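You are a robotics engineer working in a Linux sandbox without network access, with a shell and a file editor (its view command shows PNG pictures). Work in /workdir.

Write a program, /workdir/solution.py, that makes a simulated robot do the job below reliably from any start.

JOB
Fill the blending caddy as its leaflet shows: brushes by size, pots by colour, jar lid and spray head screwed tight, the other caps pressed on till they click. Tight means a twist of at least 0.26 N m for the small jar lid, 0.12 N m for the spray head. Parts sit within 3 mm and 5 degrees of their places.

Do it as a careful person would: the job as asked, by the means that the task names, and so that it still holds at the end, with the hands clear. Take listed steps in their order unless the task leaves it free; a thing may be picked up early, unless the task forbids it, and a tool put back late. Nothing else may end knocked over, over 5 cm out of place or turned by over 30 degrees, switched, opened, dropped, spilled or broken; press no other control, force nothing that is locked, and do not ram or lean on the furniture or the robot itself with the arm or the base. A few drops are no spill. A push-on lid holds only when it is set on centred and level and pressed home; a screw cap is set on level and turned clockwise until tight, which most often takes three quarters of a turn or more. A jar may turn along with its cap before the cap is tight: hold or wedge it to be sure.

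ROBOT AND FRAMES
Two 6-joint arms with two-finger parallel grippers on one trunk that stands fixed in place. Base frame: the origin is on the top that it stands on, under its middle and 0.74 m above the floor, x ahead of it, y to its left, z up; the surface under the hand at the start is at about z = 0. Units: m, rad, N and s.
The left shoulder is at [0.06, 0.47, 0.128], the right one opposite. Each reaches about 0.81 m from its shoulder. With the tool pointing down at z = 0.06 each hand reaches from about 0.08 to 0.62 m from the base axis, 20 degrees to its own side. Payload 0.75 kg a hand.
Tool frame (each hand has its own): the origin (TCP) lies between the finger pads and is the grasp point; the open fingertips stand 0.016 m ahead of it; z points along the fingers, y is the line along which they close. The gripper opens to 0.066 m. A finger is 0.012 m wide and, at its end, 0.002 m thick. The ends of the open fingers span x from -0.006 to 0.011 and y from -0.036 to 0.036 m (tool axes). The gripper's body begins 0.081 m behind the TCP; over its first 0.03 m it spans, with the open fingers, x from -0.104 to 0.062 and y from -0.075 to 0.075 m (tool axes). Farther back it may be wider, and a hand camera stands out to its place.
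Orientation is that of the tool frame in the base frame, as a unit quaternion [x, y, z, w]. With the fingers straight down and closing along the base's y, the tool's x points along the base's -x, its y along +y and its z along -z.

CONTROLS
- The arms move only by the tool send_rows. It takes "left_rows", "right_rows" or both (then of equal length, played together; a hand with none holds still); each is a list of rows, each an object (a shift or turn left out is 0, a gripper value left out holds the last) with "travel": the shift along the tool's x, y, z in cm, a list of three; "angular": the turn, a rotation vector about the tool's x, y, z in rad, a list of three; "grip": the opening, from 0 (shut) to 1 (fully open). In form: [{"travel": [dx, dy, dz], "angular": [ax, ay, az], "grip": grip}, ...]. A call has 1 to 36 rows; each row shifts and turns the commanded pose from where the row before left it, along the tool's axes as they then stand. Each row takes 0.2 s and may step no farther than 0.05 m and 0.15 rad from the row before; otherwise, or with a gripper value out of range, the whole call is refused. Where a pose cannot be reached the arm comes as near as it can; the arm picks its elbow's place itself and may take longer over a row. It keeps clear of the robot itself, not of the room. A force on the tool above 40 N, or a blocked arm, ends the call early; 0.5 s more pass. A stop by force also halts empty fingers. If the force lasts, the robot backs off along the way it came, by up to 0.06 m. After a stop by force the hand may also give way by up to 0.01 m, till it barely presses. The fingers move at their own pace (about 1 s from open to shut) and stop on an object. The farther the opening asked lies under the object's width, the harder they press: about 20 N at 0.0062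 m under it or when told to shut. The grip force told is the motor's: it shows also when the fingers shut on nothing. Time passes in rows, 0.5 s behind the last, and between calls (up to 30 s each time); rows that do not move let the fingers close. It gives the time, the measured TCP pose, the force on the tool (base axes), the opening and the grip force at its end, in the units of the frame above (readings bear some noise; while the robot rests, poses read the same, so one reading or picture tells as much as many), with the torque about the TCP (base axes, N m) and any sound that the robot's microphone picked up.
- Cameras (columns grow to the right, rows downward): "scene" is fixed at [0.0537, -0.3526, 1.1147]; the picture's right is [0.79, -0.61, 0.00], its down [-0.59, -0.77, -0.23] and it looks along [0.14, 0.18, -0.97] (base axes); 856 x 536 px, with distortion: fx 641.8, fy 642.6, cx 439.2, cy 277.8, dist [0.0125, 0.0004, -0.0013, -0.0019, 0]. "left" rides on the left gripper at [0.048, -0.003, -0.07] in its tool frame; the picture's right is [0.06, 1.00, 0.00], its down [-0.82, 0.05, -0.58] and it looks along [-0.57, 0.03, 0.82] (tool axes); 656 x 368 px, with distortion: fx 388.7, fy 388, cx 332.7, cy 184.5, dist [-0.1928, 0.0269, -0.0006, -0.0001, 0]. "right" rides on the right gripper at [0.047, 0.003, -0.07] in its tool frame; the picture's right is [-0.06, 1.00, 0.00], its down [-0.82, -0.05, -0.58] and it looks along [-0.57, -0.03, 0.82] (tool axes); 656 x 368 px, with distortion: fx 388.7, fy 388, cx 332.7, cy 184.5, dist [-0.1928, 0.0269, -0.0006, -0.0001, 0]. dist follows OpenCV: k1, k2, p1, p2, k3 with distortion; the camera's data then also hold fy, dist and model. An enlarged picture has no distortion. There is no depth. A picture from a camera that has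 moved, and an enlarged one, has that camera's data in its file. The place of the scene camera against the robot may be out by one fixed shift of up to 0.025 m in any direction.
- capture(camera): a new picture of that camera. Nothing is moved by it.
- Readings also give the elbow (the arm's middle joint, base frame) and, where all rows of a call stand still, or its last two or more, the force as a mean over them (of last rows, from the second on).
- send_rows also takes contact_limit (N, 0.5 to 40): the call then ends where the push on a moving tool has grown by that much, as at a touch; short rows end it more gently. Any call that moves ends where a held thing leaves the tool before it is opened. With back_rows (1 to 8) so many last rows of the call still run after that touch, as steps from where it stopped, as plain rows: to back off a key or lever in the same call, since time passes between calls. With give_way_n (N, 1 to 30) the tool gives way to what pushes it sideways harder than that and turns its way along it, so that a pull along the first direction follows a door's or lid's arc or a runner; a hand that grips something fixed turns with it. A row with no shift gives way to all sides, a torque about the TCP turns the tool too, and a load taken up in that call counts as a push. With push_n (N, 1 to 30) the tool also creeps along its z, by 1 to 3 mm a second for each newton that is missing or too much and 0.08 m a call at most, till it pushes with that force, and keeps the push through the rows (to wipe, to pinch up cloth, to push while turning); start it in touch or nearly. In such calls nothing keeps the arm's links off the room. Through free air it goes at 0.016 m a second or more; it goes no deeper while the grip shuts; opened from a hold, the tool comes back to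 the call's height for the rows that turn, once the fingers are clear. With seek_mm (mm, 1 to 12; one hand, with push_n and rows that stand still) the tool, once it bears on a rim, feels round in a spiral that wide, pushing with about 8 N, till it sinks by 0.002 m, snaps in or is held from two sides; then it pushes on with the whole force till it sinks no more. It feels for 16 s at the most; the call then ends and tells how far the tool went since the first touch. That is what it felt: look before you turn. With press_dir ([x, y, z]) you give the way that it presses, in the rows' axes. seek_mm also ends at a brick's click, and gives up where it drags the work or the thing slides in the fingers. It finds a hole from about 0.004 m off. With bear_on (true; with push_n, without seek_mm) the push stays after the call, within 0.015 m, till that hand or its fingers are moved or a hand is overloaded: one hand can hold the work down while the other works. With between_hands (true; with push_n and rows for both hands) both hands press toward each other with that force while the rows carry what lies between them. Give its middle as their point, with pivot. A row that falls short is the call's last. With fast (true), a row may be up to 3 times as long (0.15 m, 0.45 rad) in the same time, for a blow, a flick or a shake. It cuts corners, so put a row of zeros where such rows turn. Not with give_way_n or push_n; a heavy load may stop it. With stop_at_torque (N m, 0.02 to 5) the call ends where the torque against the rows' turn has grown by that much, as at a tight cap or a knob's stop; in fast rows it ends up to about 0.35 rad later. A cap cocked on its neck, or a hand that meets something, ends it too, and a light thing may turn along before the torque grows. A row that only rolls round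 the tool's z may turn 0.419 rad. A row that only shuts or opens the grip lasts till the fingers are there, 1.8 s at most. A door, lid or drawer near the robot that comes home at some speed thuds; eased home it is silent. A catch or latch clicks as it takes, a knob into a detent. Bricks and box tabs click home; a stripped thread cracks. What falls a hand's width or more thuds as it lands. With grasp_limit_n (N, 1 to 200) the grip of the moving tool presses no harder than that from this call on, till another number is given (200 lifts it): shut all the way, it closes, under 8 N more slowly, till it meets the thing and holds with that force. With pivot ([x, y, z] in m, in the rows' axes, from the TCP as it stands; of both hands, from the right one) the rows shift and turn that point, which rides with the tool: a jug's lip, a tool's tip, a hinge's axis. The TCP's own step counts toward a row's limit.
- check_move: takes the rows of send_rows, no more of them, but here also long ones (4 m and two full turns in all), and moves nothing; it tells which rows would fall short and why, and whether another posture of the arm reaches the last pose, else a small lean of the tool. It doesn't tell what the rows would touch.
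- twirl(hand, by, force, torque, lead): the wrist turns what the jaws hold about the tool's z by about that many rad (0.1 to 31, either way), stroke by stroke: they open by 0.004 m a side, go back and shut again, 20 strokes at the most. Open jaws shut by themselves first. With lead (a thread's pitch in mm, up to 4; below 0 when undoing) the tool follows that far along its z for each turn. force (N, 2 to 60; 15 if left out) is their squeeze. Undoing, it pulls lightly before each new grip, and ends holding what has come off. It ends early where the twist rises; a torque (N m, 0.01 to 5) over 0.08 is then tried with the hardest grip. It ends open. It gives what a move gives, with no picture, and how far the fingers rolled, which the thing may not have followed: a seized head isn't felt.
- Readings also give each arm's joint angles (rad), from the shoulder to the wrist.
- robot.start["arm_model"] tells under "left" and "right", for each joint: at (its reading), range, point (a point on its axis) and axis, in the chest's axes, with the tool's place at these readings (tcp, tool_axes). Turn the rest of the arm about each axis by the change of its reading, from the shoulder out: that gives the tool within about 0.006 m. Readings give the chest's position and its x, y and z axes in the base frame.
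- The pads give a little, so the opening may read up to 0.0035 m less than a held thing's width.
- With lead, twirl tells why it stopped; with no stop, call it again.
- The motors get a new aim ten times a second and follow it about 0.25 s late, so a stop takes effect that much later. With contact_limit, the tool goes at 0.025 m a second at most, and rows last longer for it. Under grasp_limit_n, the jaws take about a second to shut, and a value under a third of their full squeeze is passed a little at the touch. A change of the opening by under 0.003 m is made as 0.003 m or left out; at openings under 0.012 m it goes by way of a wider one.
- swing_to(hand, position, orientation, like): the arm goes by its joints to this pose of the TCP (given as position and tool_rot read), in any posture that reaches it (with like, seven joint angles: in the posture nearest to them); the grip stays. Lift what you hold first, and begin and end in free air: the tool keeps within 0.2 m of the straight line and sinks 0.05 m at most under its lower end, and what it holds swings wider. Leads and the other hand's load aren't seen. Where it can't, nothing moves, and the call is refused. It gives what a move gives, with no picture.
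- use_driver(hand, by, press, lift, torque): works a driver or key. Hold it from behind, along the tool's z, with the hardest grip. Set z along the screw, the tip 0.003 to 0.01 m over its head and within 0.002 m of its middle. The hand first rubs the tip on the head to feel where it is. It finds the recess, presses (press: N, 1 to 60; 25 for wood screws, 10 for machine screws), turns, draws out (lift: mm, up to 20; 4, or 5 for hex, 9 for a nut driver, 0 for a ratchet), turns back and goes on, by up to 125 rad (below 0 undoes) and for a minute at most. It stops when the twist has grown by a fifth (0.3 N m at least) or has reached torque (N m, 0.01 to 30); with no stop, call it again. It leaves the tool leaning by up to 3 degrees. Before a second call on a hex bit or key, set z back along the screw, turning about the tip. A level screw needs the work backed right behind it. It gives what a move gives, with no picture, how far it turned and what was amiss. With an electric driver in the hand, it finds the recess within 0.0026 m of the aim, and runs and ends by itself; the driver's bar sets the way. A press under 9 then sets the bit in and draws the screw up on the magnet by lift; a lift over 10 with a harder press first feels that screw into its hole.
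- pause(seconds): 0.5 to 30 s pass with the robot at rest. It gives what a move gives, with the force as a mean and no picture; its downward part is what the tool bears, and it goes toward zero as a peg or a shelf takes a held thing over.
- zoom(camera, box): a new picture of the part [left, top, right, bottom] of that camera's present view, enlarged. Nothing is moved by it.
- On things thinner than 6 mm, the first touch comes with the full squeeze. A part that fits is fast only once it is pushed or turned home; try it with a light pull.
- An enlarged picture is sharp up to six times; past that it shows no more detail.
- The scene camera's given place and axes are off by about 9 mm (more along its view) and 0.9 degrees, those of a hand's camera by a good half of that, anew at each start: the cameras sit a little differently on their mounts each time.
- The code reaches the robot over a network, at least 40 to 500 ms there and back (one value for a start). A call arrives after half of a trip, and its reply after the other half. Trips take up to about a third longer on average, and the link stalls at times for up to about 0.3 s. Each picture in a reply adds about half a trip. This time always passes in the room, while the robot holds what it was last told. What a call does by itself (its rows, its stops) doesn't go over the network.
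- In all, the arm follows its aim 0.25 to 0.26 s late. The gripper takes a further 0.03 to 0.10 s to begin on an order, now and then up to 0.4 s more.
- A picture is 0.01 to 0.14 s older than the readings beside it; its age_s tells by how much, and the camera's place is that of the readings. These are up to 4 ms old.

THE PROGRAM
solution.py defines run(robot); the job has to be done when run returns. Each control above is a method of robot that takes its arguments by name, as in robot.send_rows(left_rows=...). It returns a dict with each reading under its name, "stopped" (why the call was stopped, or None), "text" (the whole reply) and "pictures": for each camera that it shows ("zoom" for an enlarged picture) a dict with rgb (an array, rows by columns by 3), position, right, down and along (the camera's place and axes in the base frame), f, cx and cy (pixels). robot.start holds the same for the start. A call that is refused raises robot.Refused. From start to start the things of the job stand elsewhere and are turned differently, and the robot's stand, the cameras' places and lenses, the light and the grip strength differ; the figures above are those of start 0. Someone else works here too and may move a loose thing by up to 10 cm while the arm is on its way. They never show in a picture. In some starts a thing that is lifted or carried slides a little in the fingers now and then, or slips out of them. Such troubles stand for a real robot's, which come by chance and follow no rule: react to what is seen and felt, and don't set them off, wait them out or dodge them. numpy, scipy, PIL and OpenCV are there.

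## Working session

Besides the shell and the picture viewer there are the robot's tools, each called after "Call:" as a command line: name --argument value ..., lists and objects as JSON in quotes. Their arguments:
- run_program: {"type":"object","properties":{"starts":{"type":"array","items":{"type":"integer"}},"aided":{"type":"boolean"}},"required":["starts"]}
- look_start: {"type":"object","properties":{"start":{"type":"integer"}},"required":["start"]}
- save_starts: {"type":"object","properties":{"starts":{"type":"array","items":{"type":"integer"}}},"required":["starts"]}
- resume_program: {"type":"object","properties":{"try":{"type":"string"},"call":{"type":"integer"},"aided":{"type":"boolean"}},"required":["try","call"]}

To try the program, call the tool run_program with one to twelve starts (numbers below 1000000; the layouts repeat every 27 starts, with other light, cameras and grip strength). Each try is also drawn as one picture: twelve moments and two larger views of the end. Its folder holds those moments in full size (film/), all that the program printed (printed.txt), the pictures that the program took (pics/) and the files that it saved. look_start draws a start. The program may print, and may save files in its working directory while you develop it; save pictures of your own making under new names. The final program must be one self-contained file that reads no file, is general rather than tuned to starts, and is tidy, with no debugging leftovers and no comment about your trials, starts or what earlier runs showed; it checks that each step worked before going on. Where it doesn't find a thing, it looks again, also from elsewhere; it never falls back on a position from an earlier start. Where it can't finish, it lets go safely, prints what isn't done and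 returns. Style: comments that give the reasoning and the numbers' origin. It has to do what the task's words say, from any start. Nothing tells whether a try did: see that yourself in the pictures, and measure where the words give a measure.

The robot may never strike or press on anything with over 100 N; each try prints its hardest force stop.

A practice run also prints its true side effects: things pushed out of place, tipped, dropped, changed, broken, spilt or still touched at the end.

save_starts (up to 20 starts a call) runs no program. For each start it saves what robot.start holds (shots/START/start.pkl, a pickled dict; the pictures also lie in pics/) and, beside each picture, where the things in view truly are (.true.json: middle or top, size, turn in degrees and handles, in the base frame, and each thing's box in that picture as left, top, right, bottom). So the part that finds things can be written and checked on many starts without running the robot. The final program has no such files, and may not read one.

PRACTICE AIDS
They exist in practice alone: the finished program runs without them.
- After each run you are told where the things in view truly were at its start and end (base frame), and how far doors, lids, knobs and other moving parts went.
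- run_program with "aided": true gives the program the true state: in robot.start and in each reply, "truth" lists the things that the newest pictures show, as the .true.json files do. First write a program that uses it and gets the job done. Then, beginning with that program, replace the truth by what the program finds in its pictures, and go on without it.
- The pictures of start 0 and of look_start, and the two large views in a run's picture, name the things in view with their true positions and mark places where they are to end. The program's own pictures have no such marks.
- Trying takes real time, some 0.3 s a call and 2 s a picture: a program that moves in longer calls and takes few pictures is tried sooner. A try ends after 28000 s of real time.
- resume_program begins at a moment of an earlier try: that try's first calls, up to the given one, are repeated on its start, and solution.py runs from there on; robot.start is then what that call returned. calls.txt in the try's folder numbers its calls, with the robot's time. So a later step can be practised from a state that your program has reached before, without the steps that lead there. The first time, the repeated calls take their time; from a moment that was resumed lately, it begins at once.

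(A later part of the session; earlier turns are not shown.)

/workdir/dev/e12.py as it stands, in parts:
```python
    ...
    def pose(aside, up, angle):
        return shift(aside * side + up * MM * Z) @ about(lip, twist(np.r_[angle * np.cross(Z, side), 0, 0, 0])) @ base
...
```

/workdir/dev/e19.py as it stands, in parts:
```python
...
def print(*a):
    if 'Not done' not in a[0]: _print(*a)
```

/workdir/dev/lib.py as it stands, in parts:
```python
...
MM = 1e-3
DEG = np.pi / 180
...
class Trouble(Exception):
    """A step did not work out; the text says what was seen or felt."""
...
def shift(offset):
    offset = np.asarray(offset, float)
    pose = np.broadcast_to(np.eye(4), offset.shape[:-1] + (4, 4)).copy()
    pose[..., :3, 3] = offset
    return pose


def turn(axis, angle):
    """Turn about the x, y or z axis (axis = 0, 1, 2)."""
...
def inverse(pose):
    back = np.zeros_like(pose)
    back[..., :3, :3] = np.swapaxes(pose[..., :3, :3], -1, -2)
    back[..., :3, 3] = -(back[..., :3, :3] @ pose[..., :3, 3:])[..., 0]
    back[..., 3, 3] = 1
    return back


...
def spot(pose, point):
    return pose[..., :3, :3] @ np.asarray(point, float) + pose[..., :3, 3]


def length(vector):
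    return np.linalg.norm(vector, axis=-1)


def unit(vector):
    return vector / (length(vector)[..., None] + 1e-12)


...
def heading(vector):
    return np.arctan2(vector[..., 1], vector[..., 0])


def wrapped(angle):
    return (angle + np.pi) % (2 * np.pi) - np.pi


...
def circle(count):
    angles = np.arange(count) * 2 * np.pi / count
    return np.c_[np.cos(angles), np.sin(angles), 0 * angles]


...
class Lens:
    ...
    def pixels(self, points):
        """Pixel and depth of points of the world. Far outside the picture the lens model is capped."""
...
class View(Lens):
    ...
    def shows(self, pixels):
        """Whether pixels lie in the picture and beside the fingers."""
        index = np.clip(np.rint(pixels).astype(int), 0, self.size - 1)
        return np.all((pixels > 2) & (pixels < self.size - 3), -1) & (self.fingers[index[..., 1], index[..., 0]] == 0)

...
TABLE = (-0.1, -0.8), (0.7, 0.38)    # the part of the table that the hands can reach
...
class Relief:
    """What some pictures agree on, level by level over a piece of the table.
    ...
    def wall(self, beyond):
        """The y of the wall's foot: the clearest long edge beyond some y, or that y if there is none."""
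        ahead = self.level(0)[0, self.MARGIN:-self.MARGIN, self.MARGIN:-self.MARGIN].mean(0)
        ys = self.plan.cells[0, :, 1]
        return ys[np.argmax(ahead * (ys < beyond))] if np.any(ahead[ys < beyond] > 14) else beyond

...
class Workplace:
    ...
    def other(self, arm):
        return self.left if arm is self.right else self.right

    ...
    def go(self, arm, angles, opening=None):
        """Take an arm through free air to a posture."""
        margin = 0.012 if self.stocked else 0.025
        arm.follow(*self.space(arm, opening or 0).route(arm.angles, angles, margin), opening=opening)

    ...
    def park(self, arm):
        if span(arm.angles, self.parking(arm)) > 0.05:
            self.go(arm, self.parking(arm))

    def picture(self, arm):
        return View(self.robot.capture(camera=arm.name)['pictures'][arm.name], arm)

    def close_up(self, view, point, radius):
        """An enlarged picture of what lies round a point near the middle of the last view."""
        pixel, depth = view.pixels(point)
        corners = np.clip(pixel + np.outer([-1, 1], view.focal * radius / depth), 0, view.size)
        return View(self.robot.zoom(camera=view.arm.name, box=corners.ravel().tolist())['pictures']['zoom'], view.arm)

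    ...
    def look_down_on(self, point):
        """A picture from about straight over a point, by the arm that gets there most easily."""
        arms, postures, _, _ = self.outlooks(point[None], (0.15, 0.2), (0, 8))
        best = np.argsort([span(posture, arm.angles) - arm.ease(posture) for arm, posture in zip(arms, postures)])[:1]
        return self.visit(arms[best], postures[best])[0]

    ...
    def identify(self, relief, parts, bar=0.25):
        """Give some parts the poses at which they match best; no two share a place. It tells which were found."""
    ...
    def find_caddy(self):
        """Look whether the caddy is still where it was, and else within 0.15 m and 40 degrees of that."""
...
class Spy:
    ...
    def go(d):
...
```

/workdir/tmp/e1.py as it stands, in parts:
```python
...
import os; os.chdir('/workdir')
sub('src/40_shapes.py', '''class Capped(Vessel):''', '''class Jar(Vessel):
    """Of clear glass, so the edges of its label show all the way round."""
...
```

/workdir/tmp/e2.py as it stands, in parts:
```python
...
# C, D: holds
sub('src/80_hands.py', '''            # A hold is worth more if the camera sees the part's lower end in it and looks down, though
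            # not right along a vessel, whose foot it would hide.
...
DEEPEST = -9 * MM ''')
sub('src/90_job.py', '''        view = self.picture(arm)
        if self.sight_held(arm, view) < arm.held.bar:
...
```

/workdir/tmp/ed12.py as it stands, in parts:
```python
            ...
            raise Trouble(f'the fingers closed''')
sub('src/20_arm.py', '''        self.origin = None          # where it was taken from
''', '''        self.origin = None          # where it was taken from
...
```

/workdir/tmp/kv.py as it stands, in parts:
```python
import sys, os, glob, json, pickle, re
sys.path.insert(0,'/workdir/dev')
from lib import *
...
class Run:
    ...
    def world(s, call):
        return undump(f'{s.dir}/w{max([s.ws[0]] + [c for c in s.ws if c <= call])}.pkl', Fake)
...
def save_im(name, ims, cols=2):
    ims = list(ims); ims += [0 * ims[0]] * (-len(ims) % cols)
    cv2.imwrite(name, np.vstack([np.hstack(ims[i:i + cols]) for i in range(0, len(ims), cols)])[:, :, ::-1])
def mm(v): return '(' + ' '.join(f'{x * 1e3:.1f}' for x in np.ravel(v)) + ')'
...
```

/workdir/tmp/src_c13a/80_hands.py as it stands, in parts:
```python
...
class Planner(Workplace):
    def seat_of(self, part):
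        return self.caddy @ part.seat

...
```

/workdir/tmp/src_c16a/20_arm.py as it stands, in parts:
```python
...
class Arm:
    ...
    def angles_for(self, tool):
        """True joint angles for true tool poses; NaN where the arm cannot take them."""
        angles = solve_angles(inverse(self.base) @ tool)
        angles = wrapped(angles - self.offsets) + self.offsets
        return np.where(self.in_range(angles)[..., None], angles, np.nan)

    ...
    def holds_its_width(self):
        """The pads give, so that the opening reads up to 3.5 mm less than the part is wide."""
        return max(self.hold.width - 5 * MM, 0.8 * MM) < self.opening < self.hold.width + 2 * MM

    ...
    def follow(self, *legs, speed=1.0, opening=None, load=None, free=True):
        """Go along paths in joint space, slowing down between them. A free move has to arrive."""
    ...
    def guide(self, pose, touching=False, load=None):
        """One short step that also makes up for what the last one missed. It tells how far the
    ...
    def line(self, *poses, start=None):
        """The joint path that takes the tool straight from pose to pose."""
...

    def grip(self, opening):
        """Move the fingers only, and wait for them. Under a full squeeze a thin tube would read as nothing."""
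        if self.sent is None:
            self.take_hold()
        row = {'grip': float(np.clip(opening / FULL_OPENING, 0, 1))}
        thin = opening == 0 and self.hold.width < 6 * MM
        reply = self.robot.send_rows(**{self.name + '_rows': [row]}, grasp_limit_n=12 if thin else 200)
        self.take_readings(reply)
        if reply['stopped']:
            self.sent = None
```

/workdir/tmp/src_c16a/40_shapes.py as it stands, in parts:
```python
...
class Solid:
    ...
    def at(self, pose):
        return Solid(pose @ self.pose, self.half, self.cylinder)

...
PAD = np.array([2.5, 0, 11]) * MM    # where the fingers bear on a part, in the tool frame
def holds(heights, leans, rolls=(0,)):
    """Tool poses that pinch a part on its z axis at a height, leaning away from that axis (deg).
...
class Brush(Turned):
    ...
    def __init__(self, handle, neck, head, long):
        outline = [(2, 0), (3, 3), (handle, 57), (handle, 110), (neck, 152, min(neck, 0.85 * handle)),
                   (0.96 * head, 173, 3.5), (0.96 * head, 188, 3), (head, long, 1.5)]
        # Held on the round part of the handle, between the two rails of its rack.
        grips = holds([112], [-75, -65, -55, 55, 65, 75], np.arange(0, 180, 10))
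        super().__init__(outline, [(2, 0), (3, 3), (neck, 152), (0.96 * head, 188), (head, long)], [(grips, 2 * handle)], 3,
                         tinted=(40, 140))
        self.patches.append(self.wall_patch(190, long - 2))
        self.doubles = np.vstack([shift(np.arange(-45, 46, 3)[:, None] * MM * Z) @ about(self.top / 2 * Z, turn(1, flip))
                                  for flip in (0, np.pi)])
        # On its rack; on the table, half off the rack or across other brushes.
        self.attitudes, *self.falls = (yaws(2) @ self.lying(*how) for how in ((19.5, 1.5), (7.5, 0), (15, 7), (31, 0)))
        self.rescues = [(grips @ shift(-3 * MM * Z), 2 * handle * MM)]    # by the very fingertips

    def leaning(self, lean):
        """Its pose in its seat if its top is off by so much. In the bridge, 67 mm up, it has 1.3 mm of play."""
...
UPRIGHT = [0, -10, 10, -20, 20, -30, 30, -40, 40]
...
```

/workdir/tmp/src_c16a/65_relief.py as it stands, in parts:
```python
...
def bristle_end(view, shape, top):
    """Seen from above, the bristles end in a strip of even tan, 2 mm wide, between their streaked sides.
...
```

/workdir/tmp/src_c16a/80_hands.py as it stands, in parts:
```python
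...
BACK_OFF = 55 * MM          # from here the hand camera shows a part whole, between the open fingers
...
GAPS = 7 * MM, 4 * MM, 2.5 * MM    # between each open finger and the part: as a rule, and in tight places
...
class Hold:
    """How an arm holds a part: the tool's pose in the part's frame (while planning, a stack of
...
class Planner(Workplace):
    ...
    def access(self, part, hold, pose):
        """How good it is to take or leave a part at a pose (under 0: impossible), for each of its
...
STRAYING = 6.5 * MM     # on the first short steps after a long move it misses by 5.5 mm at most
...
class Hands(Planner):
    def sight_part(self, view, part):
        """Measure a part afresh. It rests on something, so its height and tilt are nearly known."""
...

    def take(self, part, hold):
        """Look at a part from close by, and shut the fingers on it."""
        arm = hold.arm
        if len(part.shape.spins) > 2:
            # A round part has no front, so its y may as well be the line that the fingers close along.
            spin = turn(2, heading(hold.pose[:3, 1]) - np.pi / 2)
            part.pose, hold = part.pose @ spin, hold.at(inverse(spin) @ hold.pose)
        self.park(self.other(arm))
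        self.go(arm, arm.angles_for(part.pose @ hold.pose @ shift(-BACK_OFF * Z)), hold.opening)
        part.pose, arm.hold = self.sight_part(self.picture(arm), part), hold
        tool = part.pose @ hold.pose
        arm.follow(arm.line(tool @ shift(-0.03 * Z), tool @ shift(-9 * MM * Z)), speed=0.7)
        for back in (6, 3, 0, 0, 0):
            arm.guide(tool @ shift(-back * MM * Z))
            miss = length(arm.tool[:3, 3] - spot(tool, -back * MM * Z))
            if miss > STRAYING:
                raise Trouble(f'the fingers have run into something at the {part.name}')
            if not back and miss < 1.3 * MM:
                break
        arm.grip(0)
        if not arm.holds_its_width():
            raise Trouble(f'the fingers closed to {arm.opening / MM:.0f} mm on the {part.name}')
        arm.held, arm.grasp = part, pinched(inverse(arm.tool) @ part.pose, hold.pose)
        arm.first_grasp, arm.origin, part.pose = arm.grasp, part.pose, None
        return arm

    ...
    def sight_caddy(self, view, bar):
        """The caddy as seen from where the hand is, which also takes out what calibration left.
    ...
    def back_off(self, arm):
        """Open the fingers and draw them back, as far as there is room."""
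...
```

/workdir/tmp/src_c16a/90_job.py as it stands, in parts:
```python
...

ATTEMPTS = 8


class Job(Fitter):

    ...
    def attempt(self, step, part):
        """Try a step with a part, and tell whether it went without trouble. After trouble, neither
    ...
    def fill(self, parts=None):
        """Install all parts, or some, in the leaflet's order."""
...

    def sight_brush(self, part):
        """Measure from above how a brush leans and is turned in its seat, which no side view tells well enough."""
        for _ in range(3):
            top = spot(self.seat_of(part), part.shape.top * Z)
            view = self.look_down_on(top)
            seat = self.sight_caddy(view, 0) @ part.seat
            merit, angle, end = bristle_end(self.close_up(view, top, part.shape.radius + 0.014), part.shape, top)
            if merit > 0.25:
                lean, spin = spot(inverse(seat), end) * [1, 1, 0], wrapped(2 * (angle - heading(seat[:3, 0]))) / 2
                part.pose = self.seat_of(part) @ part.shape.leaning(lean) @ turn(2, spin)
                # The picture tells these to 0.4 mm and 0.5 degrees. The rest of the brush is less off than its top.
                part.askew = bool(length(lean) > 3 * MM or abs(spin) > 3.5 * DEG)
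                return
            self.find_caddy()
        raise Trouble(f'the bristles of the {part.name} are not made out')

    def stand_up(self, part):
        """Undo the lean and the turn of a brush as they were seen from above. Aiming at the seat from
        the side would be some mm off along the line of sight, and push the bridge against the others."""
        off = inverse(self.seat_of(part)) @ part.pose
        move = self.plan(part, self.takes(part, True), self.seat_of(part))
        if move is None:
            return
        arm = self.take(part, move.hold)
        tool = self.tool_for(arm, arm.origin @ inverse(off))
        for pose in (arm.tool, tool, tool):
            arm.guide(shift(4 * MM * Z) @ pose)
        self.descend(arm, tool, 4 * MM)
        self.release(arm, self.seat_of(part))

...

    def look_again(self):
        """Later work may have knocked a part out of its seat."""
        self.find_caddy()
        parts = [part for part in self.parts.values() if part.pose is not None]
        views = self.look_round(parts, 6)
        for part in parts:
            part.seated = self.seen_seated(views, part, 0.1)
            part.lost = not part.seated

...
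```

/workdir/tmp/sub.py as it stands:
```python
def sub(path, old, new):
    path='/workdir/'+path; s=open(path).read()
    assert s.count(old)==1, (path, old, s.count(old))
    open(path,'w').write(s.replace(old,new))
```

```bash
cd /workdir/tmp; cat > ed16.py <<'EOF'
from sub import sub
import os, re
os.chdir('/workdir')
sub('src/20_arm.py', '''    def grip(self, opening):
        """Move the fingers only, and wait for them. Under a full squeeze a thin tube would read as nothing."""
''', '''    def grip(self, opening, force=200):
        """Move the fingers only, and wait for them. They squeeze with a force (N), or as hard as they can."""
''')
sub('src/20_arm.py', '''        thin = opening == 0 and self.hold.width < 6 * MM
        reply = self.robot.send_rows(**{self.name + '_rows': [row]}, grasp_limit_n=12 if thin else 200)
''', '''        reply = self.robot.send_rows(**{self.name + '_rows': [row]}, grasp_limit_n=force)
''')
sub('src/40_shapes.py', '''        self.rescues = [(grips @ shift(-3 * MM * Z), 2 * handle * MM)]    # by the very fingertips
''', '''        self.rescues = [(grips @ shift(-3 * MM * Z), 2 * handle * MM)]    # by the very fingertips
        self.flats = holds([183], UPRIGHT[:7]), 7 * MM                    # from above, by the ferrule
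''')
sub('src/80_hands.py', '''    def take(self, part, hold):
''', '''    def face(self, part, hold, pose):
        """Stop the open fingers short of a part, and measure it from there."""
        arm = hold.arm
        self.park(self.other(arm))
        self.go(arm, arm.angles_for(pose @ hold.pose @ shift(-BACK_OFF * Z)), hold.opening)
        part.pose, arm.hold = self.sight_part(self.picture(arm), part), hold

    def close_in(self, arm, tool):
        """Put the open fingers round a part, with it midway between them."""
        arm.follow(arm.line(tool @ shift(-0.03 * Z), tool @ shift(-9 * MM * Z)), speed=0.7)
        for back in (6, 3, 0, 0, 0, 0):
            arm.guide(tool @ shift(-back * MM * Z))
            miss = spot(inverse(tool), arm.tool[:3, 3]) + back * MM * Z
            if length(miss) > STRAYING:
                raise Trouble(f'the fingers of the {arm.name} hand have run into something')
            if not back and length(miss * [1, 2, 1]) < 1.4 * MM:
                break

    def take(self, part, hold):
''')
s = open('src/80_hands.py').read()
a = s.index("        self.park(self.other(arm))\n        self.go(arm, arm.angles_for(part.pose @ hold.pose"); b = s.index("        if not arm.holds_its_width():\n            raise Trouble(f'the fingers closed")
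s = s[:a] + '''        self.face(part, hold, part.pose)
        self.close_in(arm, part.pose @ hold.pose)
        arm.grip(0, 12 if hold.width < 6 * MM else 200)    # under a full squeeze a thin tube would read as nothing
''' + s[b:]
open('src/80_hands.py', 'w').write(s)
s = open('src/90_job.py').read()
a = s.index("    def stand_up("); b = s.index("    def look_again(")
s = s[:a] + '''    def pinch_for(self, part):
        """A hold on a brush in its seat whose fingers close along the way that it leans. Between
        its neighbours that may only be had from above, on its flats, which also undoes a turn."""
        seat, shape, choices = self.seat_of(part), part.shape, []
        off = inverse(seat) @ part.pose
        lean = unit(spot(off, shape.top * Z) * [1, 1, 0])
        for arm in self.arms:
            on_flats, on_handle = Hold(arm, *shape.flats, 2 * GAPS[0], 0.4), Hold(arm, *shape.holds[0], GAPS[0])
            for hold in (on_flats, on_handle)[:1 if abs(heading(off[:3, 0])) > TURNED else 2]:
                merit = self.access(part, hold, seat)[0]
                merit += (merit > 2.5) * 8 * abs(hold.pose[:, None, :3, 1] @ lean) + self.random.uniform(0, 0.2, merit.shape)
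                which, spin = np.unravel_index(merit.argmax(), merit.shape)
                choices.append((merit.max(), hold.at(turn(2, shape.spins[spin]) @ hold.pose[which])))
        merit, hold = max(choices, key=lambda choice: choice[0])
        return hold if merit > 0 else None

    def stand_up(self, part):
        """Shut the fingers gently where a brush would stand upright, and open them again. The hand
        keeps still meanwhile: with the brush in it, it would push the bridge against the others."""
        hold, seat, leaning = self.pinch_for(part), self.seat_of(part), part.pose
        if hold is None:
            return
        self.face(part, hold, seat)
        arm, tool, pad = hold.arm, seat @ hold.pose, spot(hold.pose, PAD)
        way = spot(seat, pad) - spot(leaning, pad)
        way += 0.6 * MM * unit(way)    # its tip has mostly slid about that far the other way
        self.close_in(arm, shift(spot(part.pose, pad) - spot(seat, pad) + (way @ tool[:3, 1]) * tool[:3, 1]) @ tool)
        arm.grip(0, 7)
        part.pose = seat
        self.back_off(arm)

    def straighten(self, brushes):
        """A brush stands on its tip, with play there and in the bridge. One in three topples as far
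        as that allows, or has rolled between the fingers. About every other try stands it up."""
        for rounds_left in reversed(range(12)):
            for part in brushes:
                self.sight_brush(part)
                if part.askew and rounds_left:
                    part.seated = self.attempt(self.stand_up, part)
                    self.fill(brushes)
            if not any(part.askew for part in brushes):
                return

''' + s[b:]
a = s.index("    def sight_brush("); b = s.index("    def pinch_for(")
s = s[:a] + '''    def sight_brush(self, part):
        """Measure from above how a brush leans and is turned in its seat, which no side view tells well enough."""
        for _ in range(3):
            with contextlib.suppress(Trouble):
                top = spot(self.seat_of(part), part.shape.top * Z)
                view = self.look_down_on(top)
                seat = self.sight_caddy(view, 0) @ part.seat
                merit, angle, end = bristle_end(self.close_up(view, top, part.shape.radius + 0.014), part.shape, top)
                if merit > 0.25:
                    lean, spin = spot(inverse(seat), end) * [1, 1, 0], wrapped(2 * (angle - heading(seat[:3, 0]))) / 2
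                    part.pose = self.seat_of(part) @ part.shape.leaning(lean) @ turn(2, spin)
                    part.askew = bool(length(lean) > LEANING or abs(spin) > TURNED)
                    return
                self.find_caddy()
        part.askew = False
        print(f'Not checked: the bristles of the {part.name} are not made out.')

''' + s[b:]
s = s.replace('''ATTEMPTS = 8
''', '''ATTEMPTS = 8
# A picture tells how a brush's top is off to 0.6 mm and 0.5 degrees. Its middle is half as far off.
LEANING, TURNED = 3.5 * MM, 3.5 * DEG
''')
open('src/90_job.py', 'w').write(s)
EOF
python3 ed16.py; cd ..; cat src/65_relief.py; cat tmp/kv.py; grep -n "stocked\|search\|found\|!!!" runs/063_start197/log.txt | head -12 | cut -c1-250
```

```text
class Relief:
    """What some pictures agree on, level by level over a piece of the table.

    Redrawn on the level that it lies on, an edge falls at the same place in all pictures, and on
    any other level it is smeared out. So a shape is where its edges meet edges on their own levels.
    """

    STEP, LEVEL, MARGIN = 2.5 * MM, 6 * MM, 72    # the margin, in cells, holds half the caddy
    DIRECTIONS = 8
    ONE = 4000    # pictures are kept as whole numbers, to save memory

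    def __init__(self, views, low, high):
        self.views, self.plan = views, Plan(low, high, self.STEP)
        self.levels, self.sheets = {}, []
        for view in views:
            # Out to 50 degrees from plumb, in cells fine enough for the dip tube.
            reach = 1.2 * view.eye[2]
            fine = Plan(view.eye[:2] - reach, view.eye[:2] + reach, self.STEP / 2)
            image, seen = fine.redraw(view, 0)
            cosine, sine, seen = edge_directions(image, seen, 0.6)
            weight = np.maximum(1 - (length(fine.cells - view.eye[:2]) / reach) ** 2, 0) * 0.3 / view.eye[2]
            sheet = cv2.GaussianBlur((np.dstack([cosine, sine, seen]) * weight[..., None]).astype(np.float32), (0, 0), 1)
            j, i, columns, rows = cv2.boundingRect(np.uint8(sheet[..., 2] > 0))
            if rows:
                self.sheets.append((view.eye, fine.cells[i, j].copy(), np.int16(sheet[i:i + rows, j:j + columns] * self.ONE)))

    def fused(self, height):
        """The edge directions that the pictures agree on at a height."""
        total = np.zeros(self.plan.shape + (3,), np.float32)
        for eye, low, sheet in self.sheets:
            # From one level to another, a picture only grows or shrinks about the camera's foot.
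            scale = eye[2] / (eye[2] - height)
            corner = (eye[:2] + scale * (self.plan.low - eye[:2]) - low) / (self.STEP / 2)
            warp = np.c_[np.eye(2) * scale * 2, corner[::-1]]
            total += cv2.warpAffine(sheet, warp, self.plan.shape[::-1], flags=cv2.INTER_LINEAR | cv2.WARP_INVERSE_MAP)
        return total[..., :2] / (total[..., 2:] + 0.3 * self.ONE)

    def level(self, index):
        """For each direction, how much of an edge runs that way in each cell, in hundredths."""
        if index not in self.levels:
            angles = 2 * np.pi * np.arange(self.DIRECTIONS) / self.DIRECTIONS
            ways = -np.stack([np.cos(angles), np.sin(angles)]).astype(np.float32)
            layers = np.moveaxis(np.int16(np.rint(self.fused(index * self.LEVEL) @ ways * 100)), 2, 0)
            self.levels[index] = np.pad(layers, [(0, 0), (self.MARGIN,) * 2, (self.MARGIN,) * 2])
        return self.levels[index]

    def votes(self, shape, attitude, window):
        """For each cell of a window (first column and row, and how many), how well the edges of a
        shape match if it is there."""
        edges = shape.edges(spot(inverse(attitude), Z))
        points, along = moved(attitude, edges.points), edges.along @ attitude[:3, :3].T
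        level = np.flatnonzero(abs(along[:, 2]) < 0.6)
        level = level[np.linspace(0, len(level) - 1, min(len(level), 70)).astype(int)]
        cells = np.rint(points[level] / [self.STEP, self.STEP, self.LEVEL]).astype(int)
        cells[:, :2] += np.array(window[1::-1]) + self.MARGIN
        ways = np.rint(heading(along[level]) / np.pi * self.DIRECTIONS).astype(int) % self.DIRECTIONS
        total = np.zeros(window[:1:-1], np.int16)
        for (i, j, index), way in zip(cells, ways):
            total += self.level(index)[way, i:i + total.shape[0], j:j + total.shape[1]]
        return total / np.float32(100 * len(level))

    def guesses(self, shape, attitudes, allowed, count):
        """The best matching poses of a shape in the allowed cells, with their votes."""
        if not allowed.any():
            return []
        j, i, columns, rows = window = cv2.boundingRect(np.uint8(allowed))
        best, which = np.zeros((rows, columns), np.float32), np.zeros((rows, columns), int)
        for index, attitude in enumerate(attitudes):
            votes = self.votes(shape, attitude, window)
            which[votes > best] = index
            best = np.maximum(best, votes)
        best *= allowed[i:i + rows, j:j + columns] & (best == cv2.dilate(best, np.ones((9, 9), np.uint8)))
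        return [(best[a, b], shift([*self.plan.cells[i + a, j + b], 0]) @ attitudes[which[a, b]])
                for a, b in zip(*np.unravel_index(np.argsort(-best, None)[:count], best.shape)) if best[a, b] > 0]

    def beside(self, solids, height, margin=3 * MM):
        """The cells that lie outside some solids at a height."""
        cells = np.dstack([self.plan.cells, np.full(self.plan.shape, height)])
        return np.all([solid.distance(cells) > margin for solid in solids], 0)

    def wall(self, beyond):
        """The y of the wall's foot: the clearest long edge beyond some y, or that y if there is none."""
        ahead = self.level(0)[0, self.MARGIN:-self.MARGIN, self.MARGIN:-self.MARGIN].mean(0)
        ys = self.plan.cells[0, :, 1]
        return ys[np.argmax(ahead * (ys < beyond))] if np.any(ahead[ys < beyond] > 14) else beyond

    def clutter(self, known):
        """Points on the outlines of low things other than the known ones. Stains are shorter than 20 mm."""
        edges = np.max([length(self.fused(index * self.LEVEL)) for index in range(3)], 0) > 0.3
        edges &= self.beside(known, 5 * MM, 12 * MM)
        _, labels, boxes, _ = cv2.connectedComponentsWithStats(np.uint8(edges))
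        return self.plan.cells[edges & (boxes[:, 2:4].max(1) * self.STEP > 0.019)[labels]]


def corners_of(shape, pose):
    return moved(pose, np.vstack([solid.corners for solid in shape.bulk]))


def best_views(views, shape, pose, count):
    """The pictures that show the most of a shape, and from nearest."""
    corners = corners_of(shape, pose)
    shown = np.array([np.mean(view.shows(view.pixels(corners)[0])) for view in views])
    worth = shown ** 2 / length(np.array([view.eye for view in views]) - corners.mean(0))
    return [views[index] for index in np.argsort(-worth)[:count] if shown[index] > 0.4]


def resting_freedom(shape, pose):
    """The frame and the spread for fitting a thing that rests on something."""
    tilt = 0.002 if pose[2, 2] > 0.99 else 0.02
    return shift(spot(pose, (shape.bottom + shape.top) / 2 * Z)), [tilt, tilt, 1.5 * MM / shape.reach, 3 * MM, 3 * MM, 1.2 * MM]


def patch_colours(views, patch, poses, blockers):
    """For each pose, the colours that pictures show on a patch, which are clipped, and how well they show it."""
    points, facing = moved(poses, patch[0]), patch[1] @ np.swapaxes(poses[..., :3, :3], -1, -2)
    values, colours, shown = [], [], []
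    for view in views:
        pixels = view.pixels(points)[0]
        values.append(sample(view.rgb, pixels))
        colours.append(np.log(values[-1] / view.arm.white + 0.03))
        shown.append((view.shows(pixels) & ~hidden(points, view.eye, blockers))
                     * np.clip(np.sum(unit(view.eye - points) * facing, -1) / 0.3 - 0.4, 0, 1))
    return np.concatenate(colours, -2), np.concatenate(values, -2) > CLIPPED, np.concatenate(shown, -1)


def likeness(views, part, poses, blockers=(), unseen=0.5):
    """From 1 down to 0, how well the colours suit a part at each pose; unseen is what a patch
    counts that no picture shows. Hue varies far less than brightness."""
    total = 1
    for patch, colour in zip(part.shape.patches, part.colours):
        colours, clipped, shown = patch_colours(views, patch, poses, blockers)
        off = colours - colour
        off += clipped * np.minimum(off.max(-1, keepdims=True) - off, 0.3)    # they may be that much brighter
        hues = 0.06 + 0.25 * colour.std() + 0.03 * abs(colour.mean())    # strong and dark colours vary more
        suits = 1 / (1 + (off.mean(-1) / 0.6) ** 2 + (off.std(-1) / hues) ** 2)
        total = total * (np.sum(suits * shown, -1) + 2 * unseen) / (np.sum(shown, -1) + 2)
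    return total


def merit_of(fit, views, part, unseen=0.5):
    """The share of a part's edges that are there, times the likeness of its colours. It is 0.3 to
    0.9 for the part itself, and as a rule under 0.25 for anything but another of the parts."""
    return fit.share * likeness(views, part, fit.pose, fit.blockers, unseen) ** (1 / len(part.colours))


def match(views, part, pose, blockers):
    """Fit a part near a pose. It gives the merit and the pose; the merit is None if no picture shows the place."""
    near = best_views(views, part.shape, pose, 12)
    if not near:
        return None, pose
    frame, spread = resting_freedom(part.shape, pose)
    fit = Fit(near[:4], part.shape, pose, spread, (7, 4, 3, 2), blockers, frame)
    sunk = min(corners_of(part.shape, fit.pose)[:, 2].min(), 0)    # it may seem to be in the table
    return merit_of(fit, near, part), shift(-sunk * Z) @ fit.pose


def likeliest(views, part, guesses):
    """The three poses for a part that votes and colours speak most for."""
    shape, ranked = part.shape, []
    for votes, pose in guesses:
        near = best_views(views, shape, pose, 12)
        if near:
            suits = likeness(near, part, pose @ shape.doubles)
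            ranked.append((votes * suits.max(), pose @ shape.doubles[suits.argmax()]))
    return [pose for _, pose in sorted(ranked, key=lambda one: -one[0])[:3]]


def overlap(solids, others):
    """Whether the middle of one of some solids lies in one of the others, or the other way round."""
    return any(a.distance(b.pose[:3, 3]) < 0 or b.distance(a.pose[:3, 3]) < 0 for a in solids for b in others)


def bristle_end(view, shape, top):
    """Seen from above, the bristles end in a strip of even tan, 2 mm wide, between their streaked sides.
    It gives how clearly that shows near a point (0.35 to 0.75), the strip's heading and its middle."""
    plan = Plan(top[:2] - shape.radius - 0.016, top[:2] + shape.radius + 0.016, 0.15 * MM)
    image, shown = plan.redraw(view, top[2])
    red, _, blue = np.moveaxis(np.log(image + 10), 2, 0)
    streaks = length(np.dstack(np.gradient(cv2.GaussianBlur(red, (0, 0), 0.6))))
    even = np.float32(shown * np.clip((red - blue) / 0.8, 0, 1) / (1 + (streaks / 0.012) ** 2))
    half = int(shape.radius / plan.step) + 2
    cells = np.moveaxis(np.mgrid[-half:half + 1, -half:half + 1], 0, 2) * plan.step

    def strip_at(angle):
        axes = turn(2, angle)[:2, :2]
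        out = np.linalg.norm(cells @ axes / [0.97 * shape.radius, 0.9 * MM], 3, -1)
        strip = np.float32(np.clip(6.5 - 6 * out, 0, 1))
        scores = cv2.matchTemplate(even, strip / strip.sum(), cv2.TM_CCORR)
        # Wooden things below are as even, but wider.
        aside = np.rint(axes[:, 1] * 4.5 * MM / plan.step).astype(int)
        scores -= 0.6 * np.maximum(np.roll(scores, aside, (0, 1)), np.roll(scores, -aside, (0, 1)))
        i, j = np.unravel_index(scores.argmax(), scores.shape)
        return scores[i, j], angle, np.r_[plan.cells[i + half, j + half], top[2]]

    _, rough, _ = max(map(strip_at, np.arange(0, 180, 4) * DEG))
    return max(map(strip_at, rough + np.arange(-4, 4.1, 0.5) * DEG))


def find_leaflet(views, low, high):
    """The pose of a leaflet that faces the robot, with its middle between two y. None if not seen."""
    foot = grid([0.53], np.linspace(low - 0.2, high + 0.2, 15), [0])
    sheet, views = Leaflet(-np.sign(low)), [view for view in views if view.shows(view.pixels(foot)[0]).any()]
    if not views:
        return None
    poses = shift(grid(np.arange(0.44, 0.6, 4 * MM), np.arange(low, high, 4 * MM), [4 * MM])) @ turn(1, LEAFLET.LEAN)
    pose = poses[sum(score_poses(view, sheet.outline, poses, 2) for view in views).argmax()]
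    fit = Fit(views, sheet, pose, [0.004, 0.01, 0.01, 4 * MM, 4 * MM, 2 * MM], (7, 4, 3, 2))
    return fit.pose if fit.share > 0.45 and fit.count > 25 else None


import sys, os, glob, json, pickle, re
sys.path.insert(0,'/workdir/dev')
from lib import *
class Fake:
    class Refused(Exception): pass
class Run:
    def __init__(s, run):
        s.dir = f'/workdir/runs/{run}'
        s.ws = sorted(int(re.findall(r'w(\d+)\.pkl', p)[0]) for p in glob.glob(s.dir + '/w*.pkl'))
        s.kept = pickle.load(open(s.dir + '/kept.pkl', 'rb'))
        pics = sorted((p for p in glob.glob(s.dir + '/pics/*.png') if 'scene' not in p and 'zoom' not in p), key=lambda p: int(os.path.basename(p).split('_')[0]))
        for k, p in zip(s.kept[::-1], pics[::-1]): k['path'] = p
        s.by = {k['call']: k for k in s.kept}
    def world(s, call):
        return undump(f'{s.dir}/w{max([s.ws[0]] + [c for c in s.ws if c <= call])}.pkl', Fake)
    def view(s, call, w):
        k = s.by[call]; arm = w.left if k['arm'] == 'left' else w.right
        j = json.load(open(k['path'][:-4] + '.json')); j['rgb'] = cv2.imread(k['path'])[:, :, ::-1]
        arm.readings, arm.opening = k['readings'], k['opening']
        v = View(j, arm); v.call = call
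        return v, arm, k
def save_im(name, ims, cols=2):
    ims = list(ims); ims += [0 * ims[0]] * (-len(ims) % cols)
    cv2.imwrite(name, np.vstack([np.hstack(ims[i:i + cols]) for i in range(0, len(ims), cols)])[:, :, ::-1])
def mm(v): return '(' + ' '.join(f'{x * 1e3:.1f}' for x in np.ravel(v)) + ')'
def dg(v): return '(' + ' '.join(f'{x / DEG:.1f}' for x in np.ravel(v)) + ')'
2:c94 t244 stocked ['blue brush'] -0.696 [[0.53, -0.514], [0.536, 0.489]]
3:c94 t244 search blue brush
4:c146 t386  found {}
5:c146 t386 !!! Trouble: the blue brush is nowhere to be seen.
7:c157 t408 search blue brush
8:c210 t553  found {}
9:c210 t553 !!! Trouble: the blue brush is nowhere to be seen.
11:c220 t569 search blue brush
12:c275 t720  found {}
13:c275 t720 !!! Trouble: the blue brush is nowhere to be seen.
45:c440 t926 search blue brush
46:c494 t1058  found {}
```

```bash
cd /workdir; python3 build.py dev/trace.py; cat src/30_view.py | sed -n '1,125p'; cat tmp/a6.py; ls runs/063_start197/pics | head -60 | tr '\n' ' '
```

```text
# ------------------------------------------------------------------------------------------------
# Pictures, and fitting the edges of a known shape to them
# ------------------------------------------------------------------------------------------------

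def stated_camera(picture):
    pose = shift(picture['position'])
    left, _, right = np.linalg.svd(np.array([picture['right'], picture['down'], picture['along']]).T)
    pose[:3, :3] = left @ right
    return pose


def finger_section(z, opening):
    """The x range and the inner and outer y of a finger, a wedge, at this z of the tool frame."""
    back = 0.016 - z
    return (-0.004 - 0.213 * back, 0.009 + 0.373 * back,
            opening / 2, opening / 2 + np.minimum(0.002 + 0.386 * back, 0.024))


class Lens:
    """What a camera shows from a pose."""

    def __init__(self, picture):
        self.size = np.array(picture['rgb'].shape[1::-1])
        self.focal = np.array([picture['f'], picture.get('fy', picture['f'])])
        self.centre = np.array([picture['cx'], picture['cy']])
        self.dist = picture.get('dist', [0] * 5)
        self.pose = stated_camera(picture)

    @property
    def eye(self):
        return self.pose[:3, 3]

    def pixels(self, points):
        """Pixel and depth of points of the world. Far outside the picture the lens model is capped."""
        local = (points - self.eye) @ self.pose[:3, :3]
        depth = local[..., 2]
        x, y = (local[..., axis] / np.maximum(depth, 1e-4) for axis in (0, 1))
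        k1, k2, p1, p2, _ = self.dist
        r2 = np.minimum(x * x + y * y, 2.2)
        gain = 1 + k1 * r2 + k2 * r2 * r2
        skew = 2 * np.clip(p1 * y + p2 * x, -0.01, 0.01)
        bent = np.stack([x * (gain + skew) + p2 * r2, y * (gain + skew) + p1 * r2], -1)
        return np.clip(self.centre + self.focal * bent, -2e4, 2e4), depth

    def on_level(self, pixels, height):
        """The points at a height that these pixels show."""
        matrix = np.array([[self.focal[0], 0, self.centre[0]], [0, self.focal[1], self.centre[1]], [0, 0, 1]])
        flat = cv2.undistortPointsIter(np.array(pixels, float).reshape(-1, 1, 2), matrix, np.array(self.dist, float),
                                       None, None, (cv2.TERM_CRITERIA_COUNT, 30, 0))[:, 0]
        rays = np.c_[flat, np.ones(len(flat))] @ self.pose[:3, :3].T
        return self.eye + rays * ((height - self.eye[2]) / rays[:, 2:])


class View(Lens):
    """A picture of a hand camera, with the true place of the camera."""

    def __init__(self, picture, arm):
        super().__init__(picture)
        self.rgb = np.ascontiguousarray(picture['rgb'][..., :3])
        self.stated = self.pose
        self.arm, self.readings, self.opening = arm, arm.readings, arm.opening
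        self.place()

    def place(self):
        """Work out the camera's true pose from the arm's present calibration."""
        arm = self.arm
        self.pose = (arm.tool_at(arm.true_angles(self.readings)) @ inverse(arm.stated_tool(self.readings))
                     @ self.stated @ arm.mount_error)
        self.tool = self.pose @ inverse(arm.mount)
        self.fingers = np.zeros(self.rgb.shape[:2], np.uint8)
        # Each finger in slices, its outer face narrower than its inner one, and the slide behind it.
        slices = [[[x, y, z + MM] for y, top in ((inner - 0.6 * MM + 0.06 * (0.016 - z), high), (outer, 0.0124 - 0.21 * z))
                   for x in (low - MM, top + MM)]
                  for z in np.linspace(0.016, -0.056, 7) for low, high, inner, outer in [finger_section(z, self.opening)]]
        bodies = [np.vstack(pair) for pair in zip(slices, slices[1:])]
        bodies.append(grid([-0.02, 0.0285], self.opening / 2 + np.linspace(0.01, 0.06, 6), [-0.06, -0.045]))
        for side, body in itertools.product((-1, 1), bodies):
            pixels, depth = self.pixels(moved(self.tool, body * [1, side, 1]))
            if np.sum(depth > 0.005) > 2:
                cv2.fillConvexPoly(self.fingers, cv2.convexHull(np.rint(pixels[depth > 0.005]).astype(np.int32)), 1)

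    def shows(self, pixels):
        """Whether pixels lie in the picture and beside the fingers."""
        index = np.clip(np.rint(pixels).astype(int), 0, self.size - 1)
        return np.all((pixels > 2) & (pixels < self.size - 3), -1) & (self.fingers[index[..., 1], index[..., 0]] == 0)

    def smooth(self, blur):
        """The picture with the bare table as a grey of 170, whatever the camera's gain and cast."""
        return cv2.GaussianBlur(self.rgb.astype(np.float32), (0, 0), blur) * (170 / self.arm.white).astype(np.float32)


def sample(image, pixels):
    """Values of an image between its pixels."""
    flat = pixels.reshape(-1, 2).astype(np.float32)
    flat = np.vstack([flat, np.zeros((1024 - len(flat) % 1024, 2), np.float32)]).reshape(-1, 1024, 2)
    values = cv2.remap(image, flat, None, cv2.INTER_LINEAR, borderMode=cv2.BORDER_REPLICATE)
    return values.reshape((-1,) + image.shape[2:])[:pixels.size // 2].reshape(pixels.shape[:-1] + image.shape[2:])


def hidden(points, eye, solids):
    """Whether one of some solids lies between points and an eye. What they just stand on doesn't count."""
    ends = np.array(np.broadcast_arrays(points + 1.5 * MM * unit(eye - points), eye))
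    low, high = ends.reshape(-1, 3).min(0, initial=9), ends.reshape(-1, 3).max(0, initial=-9)
    behind = np.zeros(ends.shape[1:-1], bool)
    for solid in solids:
        if np.all((solid.low < high) & (solid.high > low)):
            behind |= solid.crosses(ends)
    return behind


class Edges:
    """Points on the edges of a shape, with the edge's direction there.

    sense is 1 where the picture has to be darker on the left of the edge, and 0 where it may be
    either. group tells the edges apart.
    """

    def __init__(self, pieces):
        self.points = np.vstack([piece[0] for piece in pieces])
        self.along = np.vstack([np.broadcast_to(piece[1], np.shape(piece[0])) for piece in pieces])
        self.sense = np.concatenate([np.full(len(piece[0]), piece[2]) for piece in pieces])
        self.group = np.concatenate([np.full(len(piece[0]), index) for index, piece in enumerate(pieces)])

    def only(self, keep):
        some = copy.copy(self)
from ortho import *
import lib
from kv import mm
def run(n):
    w,T=load(n)
    for a in w.arms: a.white=table_colour([v for v in w.views if v.arm is a],w.caddy)
    rec={}; mer=[]
    g0=lib.Relief.guesses
    def g(s,shape,att,al,c):
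        r=g0(s,shape,att,al,60 if c>4 else c)
        if c>4: rec[shape]=r
        return r[:c]
    m0=lib.match
    def m(v,p,pose,b):
        r=m0(v,p,pose,b); mer.append((p,*r)); return r
    lib.Relief.guesses=g; lib.match=m; lib.Workplace.find_mouth=lambda s,f:None
    t=time.time(); w.take_stock(); t=time.time()-t; lib.Relief.guesses=g0; lib.match=m0
    out=[]
    for p in w.parts.values():
        pose=p.pose if p.pose is not None else shift([.376,.235,0])
        mid=lambda q: spot(q,(p.shape.top+p.shape.bottom)/2*Z)
        k=[i for i,(v,q) in enumerate(rec[p.shape]) if length(mid(q)-mid(pose))<(.05 if 'brush' in p.name else .012)]
        me=max([a or 0 for q,a,b in mer if q is p and b is p.pose],default=0)
        if p.lost or (k and k[0]>6) or me<.34 or p.name=='jar': out.append(f"{p.name}{' LOST'*p.lost} r{k[0] if k else '-'} v{rec[p.shape][k[0]][0] if k else 0:.2f} m{me:.2f}")
    print(n,f'{t:.0f}s',' | '.join(out),flush=True)
    w.views=[]; w.random=None; w.sightings=[]; dump(f'/workdir/data/s{n}.pkl',w) if 'save' in sys.argv else 0
for n in sys.argv[1:]:
    if n!='save': run(int(n))
000_left.json 000_left.png 000_right.json 000_right.png 000_scene.json 000_scene.png 003_left.json 003_left.png 006_left.json 006_left.png 008_left.json 008_left.png 011_left.json 011_left.png 014_left.json 014_left.png 016_left.json 016_left.png 019_left.json 019_left.png 021_left.json 021_left.png 024_left.json 024_left.png 026_left.json 026_left.png 029_left.json 029_left.png 031_left.json 031_left.png 035_left.json 035_left.png 040_right.json 040_right.png 043_right.json 043_right.png 045_right.json 045_right.png 048_right.json 048_right.png 050_right.json 050_right.png 053_right.json 053_right.png 055_right.json 055_right.png 058_right.json 058_right.png 061_right.json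 061_right.png 065_right.json 065_right.png 067_right.json 067_right.png 070_right.json 070_right.png 072_right.json 072_right.png 075_right.json 075_right.png 
```

```bash
cd /workdir/tmp; cat > q1.py <<'EOF'
from kv import *
import lib
r = Run('063_start197'); w = r.world(94); w.random = np.random.default_rng(0)
calls = [k['call'] for k in r.kept if 94 < k['call'] <= 146]
views = [r.view(c, w)[0] for c in calls]
T = {x['name']: x for k in r.kept[:30] for x in k['truth']}
print({n[:5]: x['centre'] for n, x in T.items() if 'brush' in n}, len(views))
p = w.parts['blue brush']; c = np.array(T['blue blending brush']['centre'])
w.wall = -0.8
rel = Relief(views, *TABLE)
for bar in (0.25,):
    m0 = lib.match
    def m(v, part, pose, b):
        x = m0(v, part, pose, b); print('  match', mm(spot(x[1], .107 * Z) - c), x[0]); return x
    lib.match = m
    print(w.identify(rel, [p], bar))
print('wall', rel.wall(-0.7), rel.wall(-.73))
near = [v for v in views if v.shows(v.pixels(c)[0])]
print(len(near), [mm(v.eye) for v in near])
ims = []
for v in near[:4]:
    im = v.rgb.copy(); cv2.circle(im, tuple(np.rint(v.pixels(c)[0]).astype(int)), 5, (255, 0, 0), 1); ims.append(im)
save_im('a.jpg', ims)
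EOF
OMP_NUM_THREADS=1 python3 q1.py
```

```text
{'brush': [0.361, -0.45, 0.005], 'white': [0.366, -0.606, 0.018], 'green': [0.367, -0.503, 0.019], 'blue ': [0.368, -0.713, 0.02], 'red b': [0.371, -0.556, 0.021], 'black': [0.374, -0.66, 0.021]} 25
  match (5.9 -2.1 0.5) 0.6663850837813097
  match (9.1 -2.8 -1.4) 0.6146043332892617
  match (3.8 -0.7 4.9) 0.6012097244980593
[<lib.Part object at 0x7f5540eb6780>]
wall -0.7825000000000004 -0.7825000000000004
4 ['(278.9 -560.1 340.4)', '(203.0 -624.2 387.6)', '(250.0 -611.1 376.3)', '(538.2 -541.5 369.2)']
```

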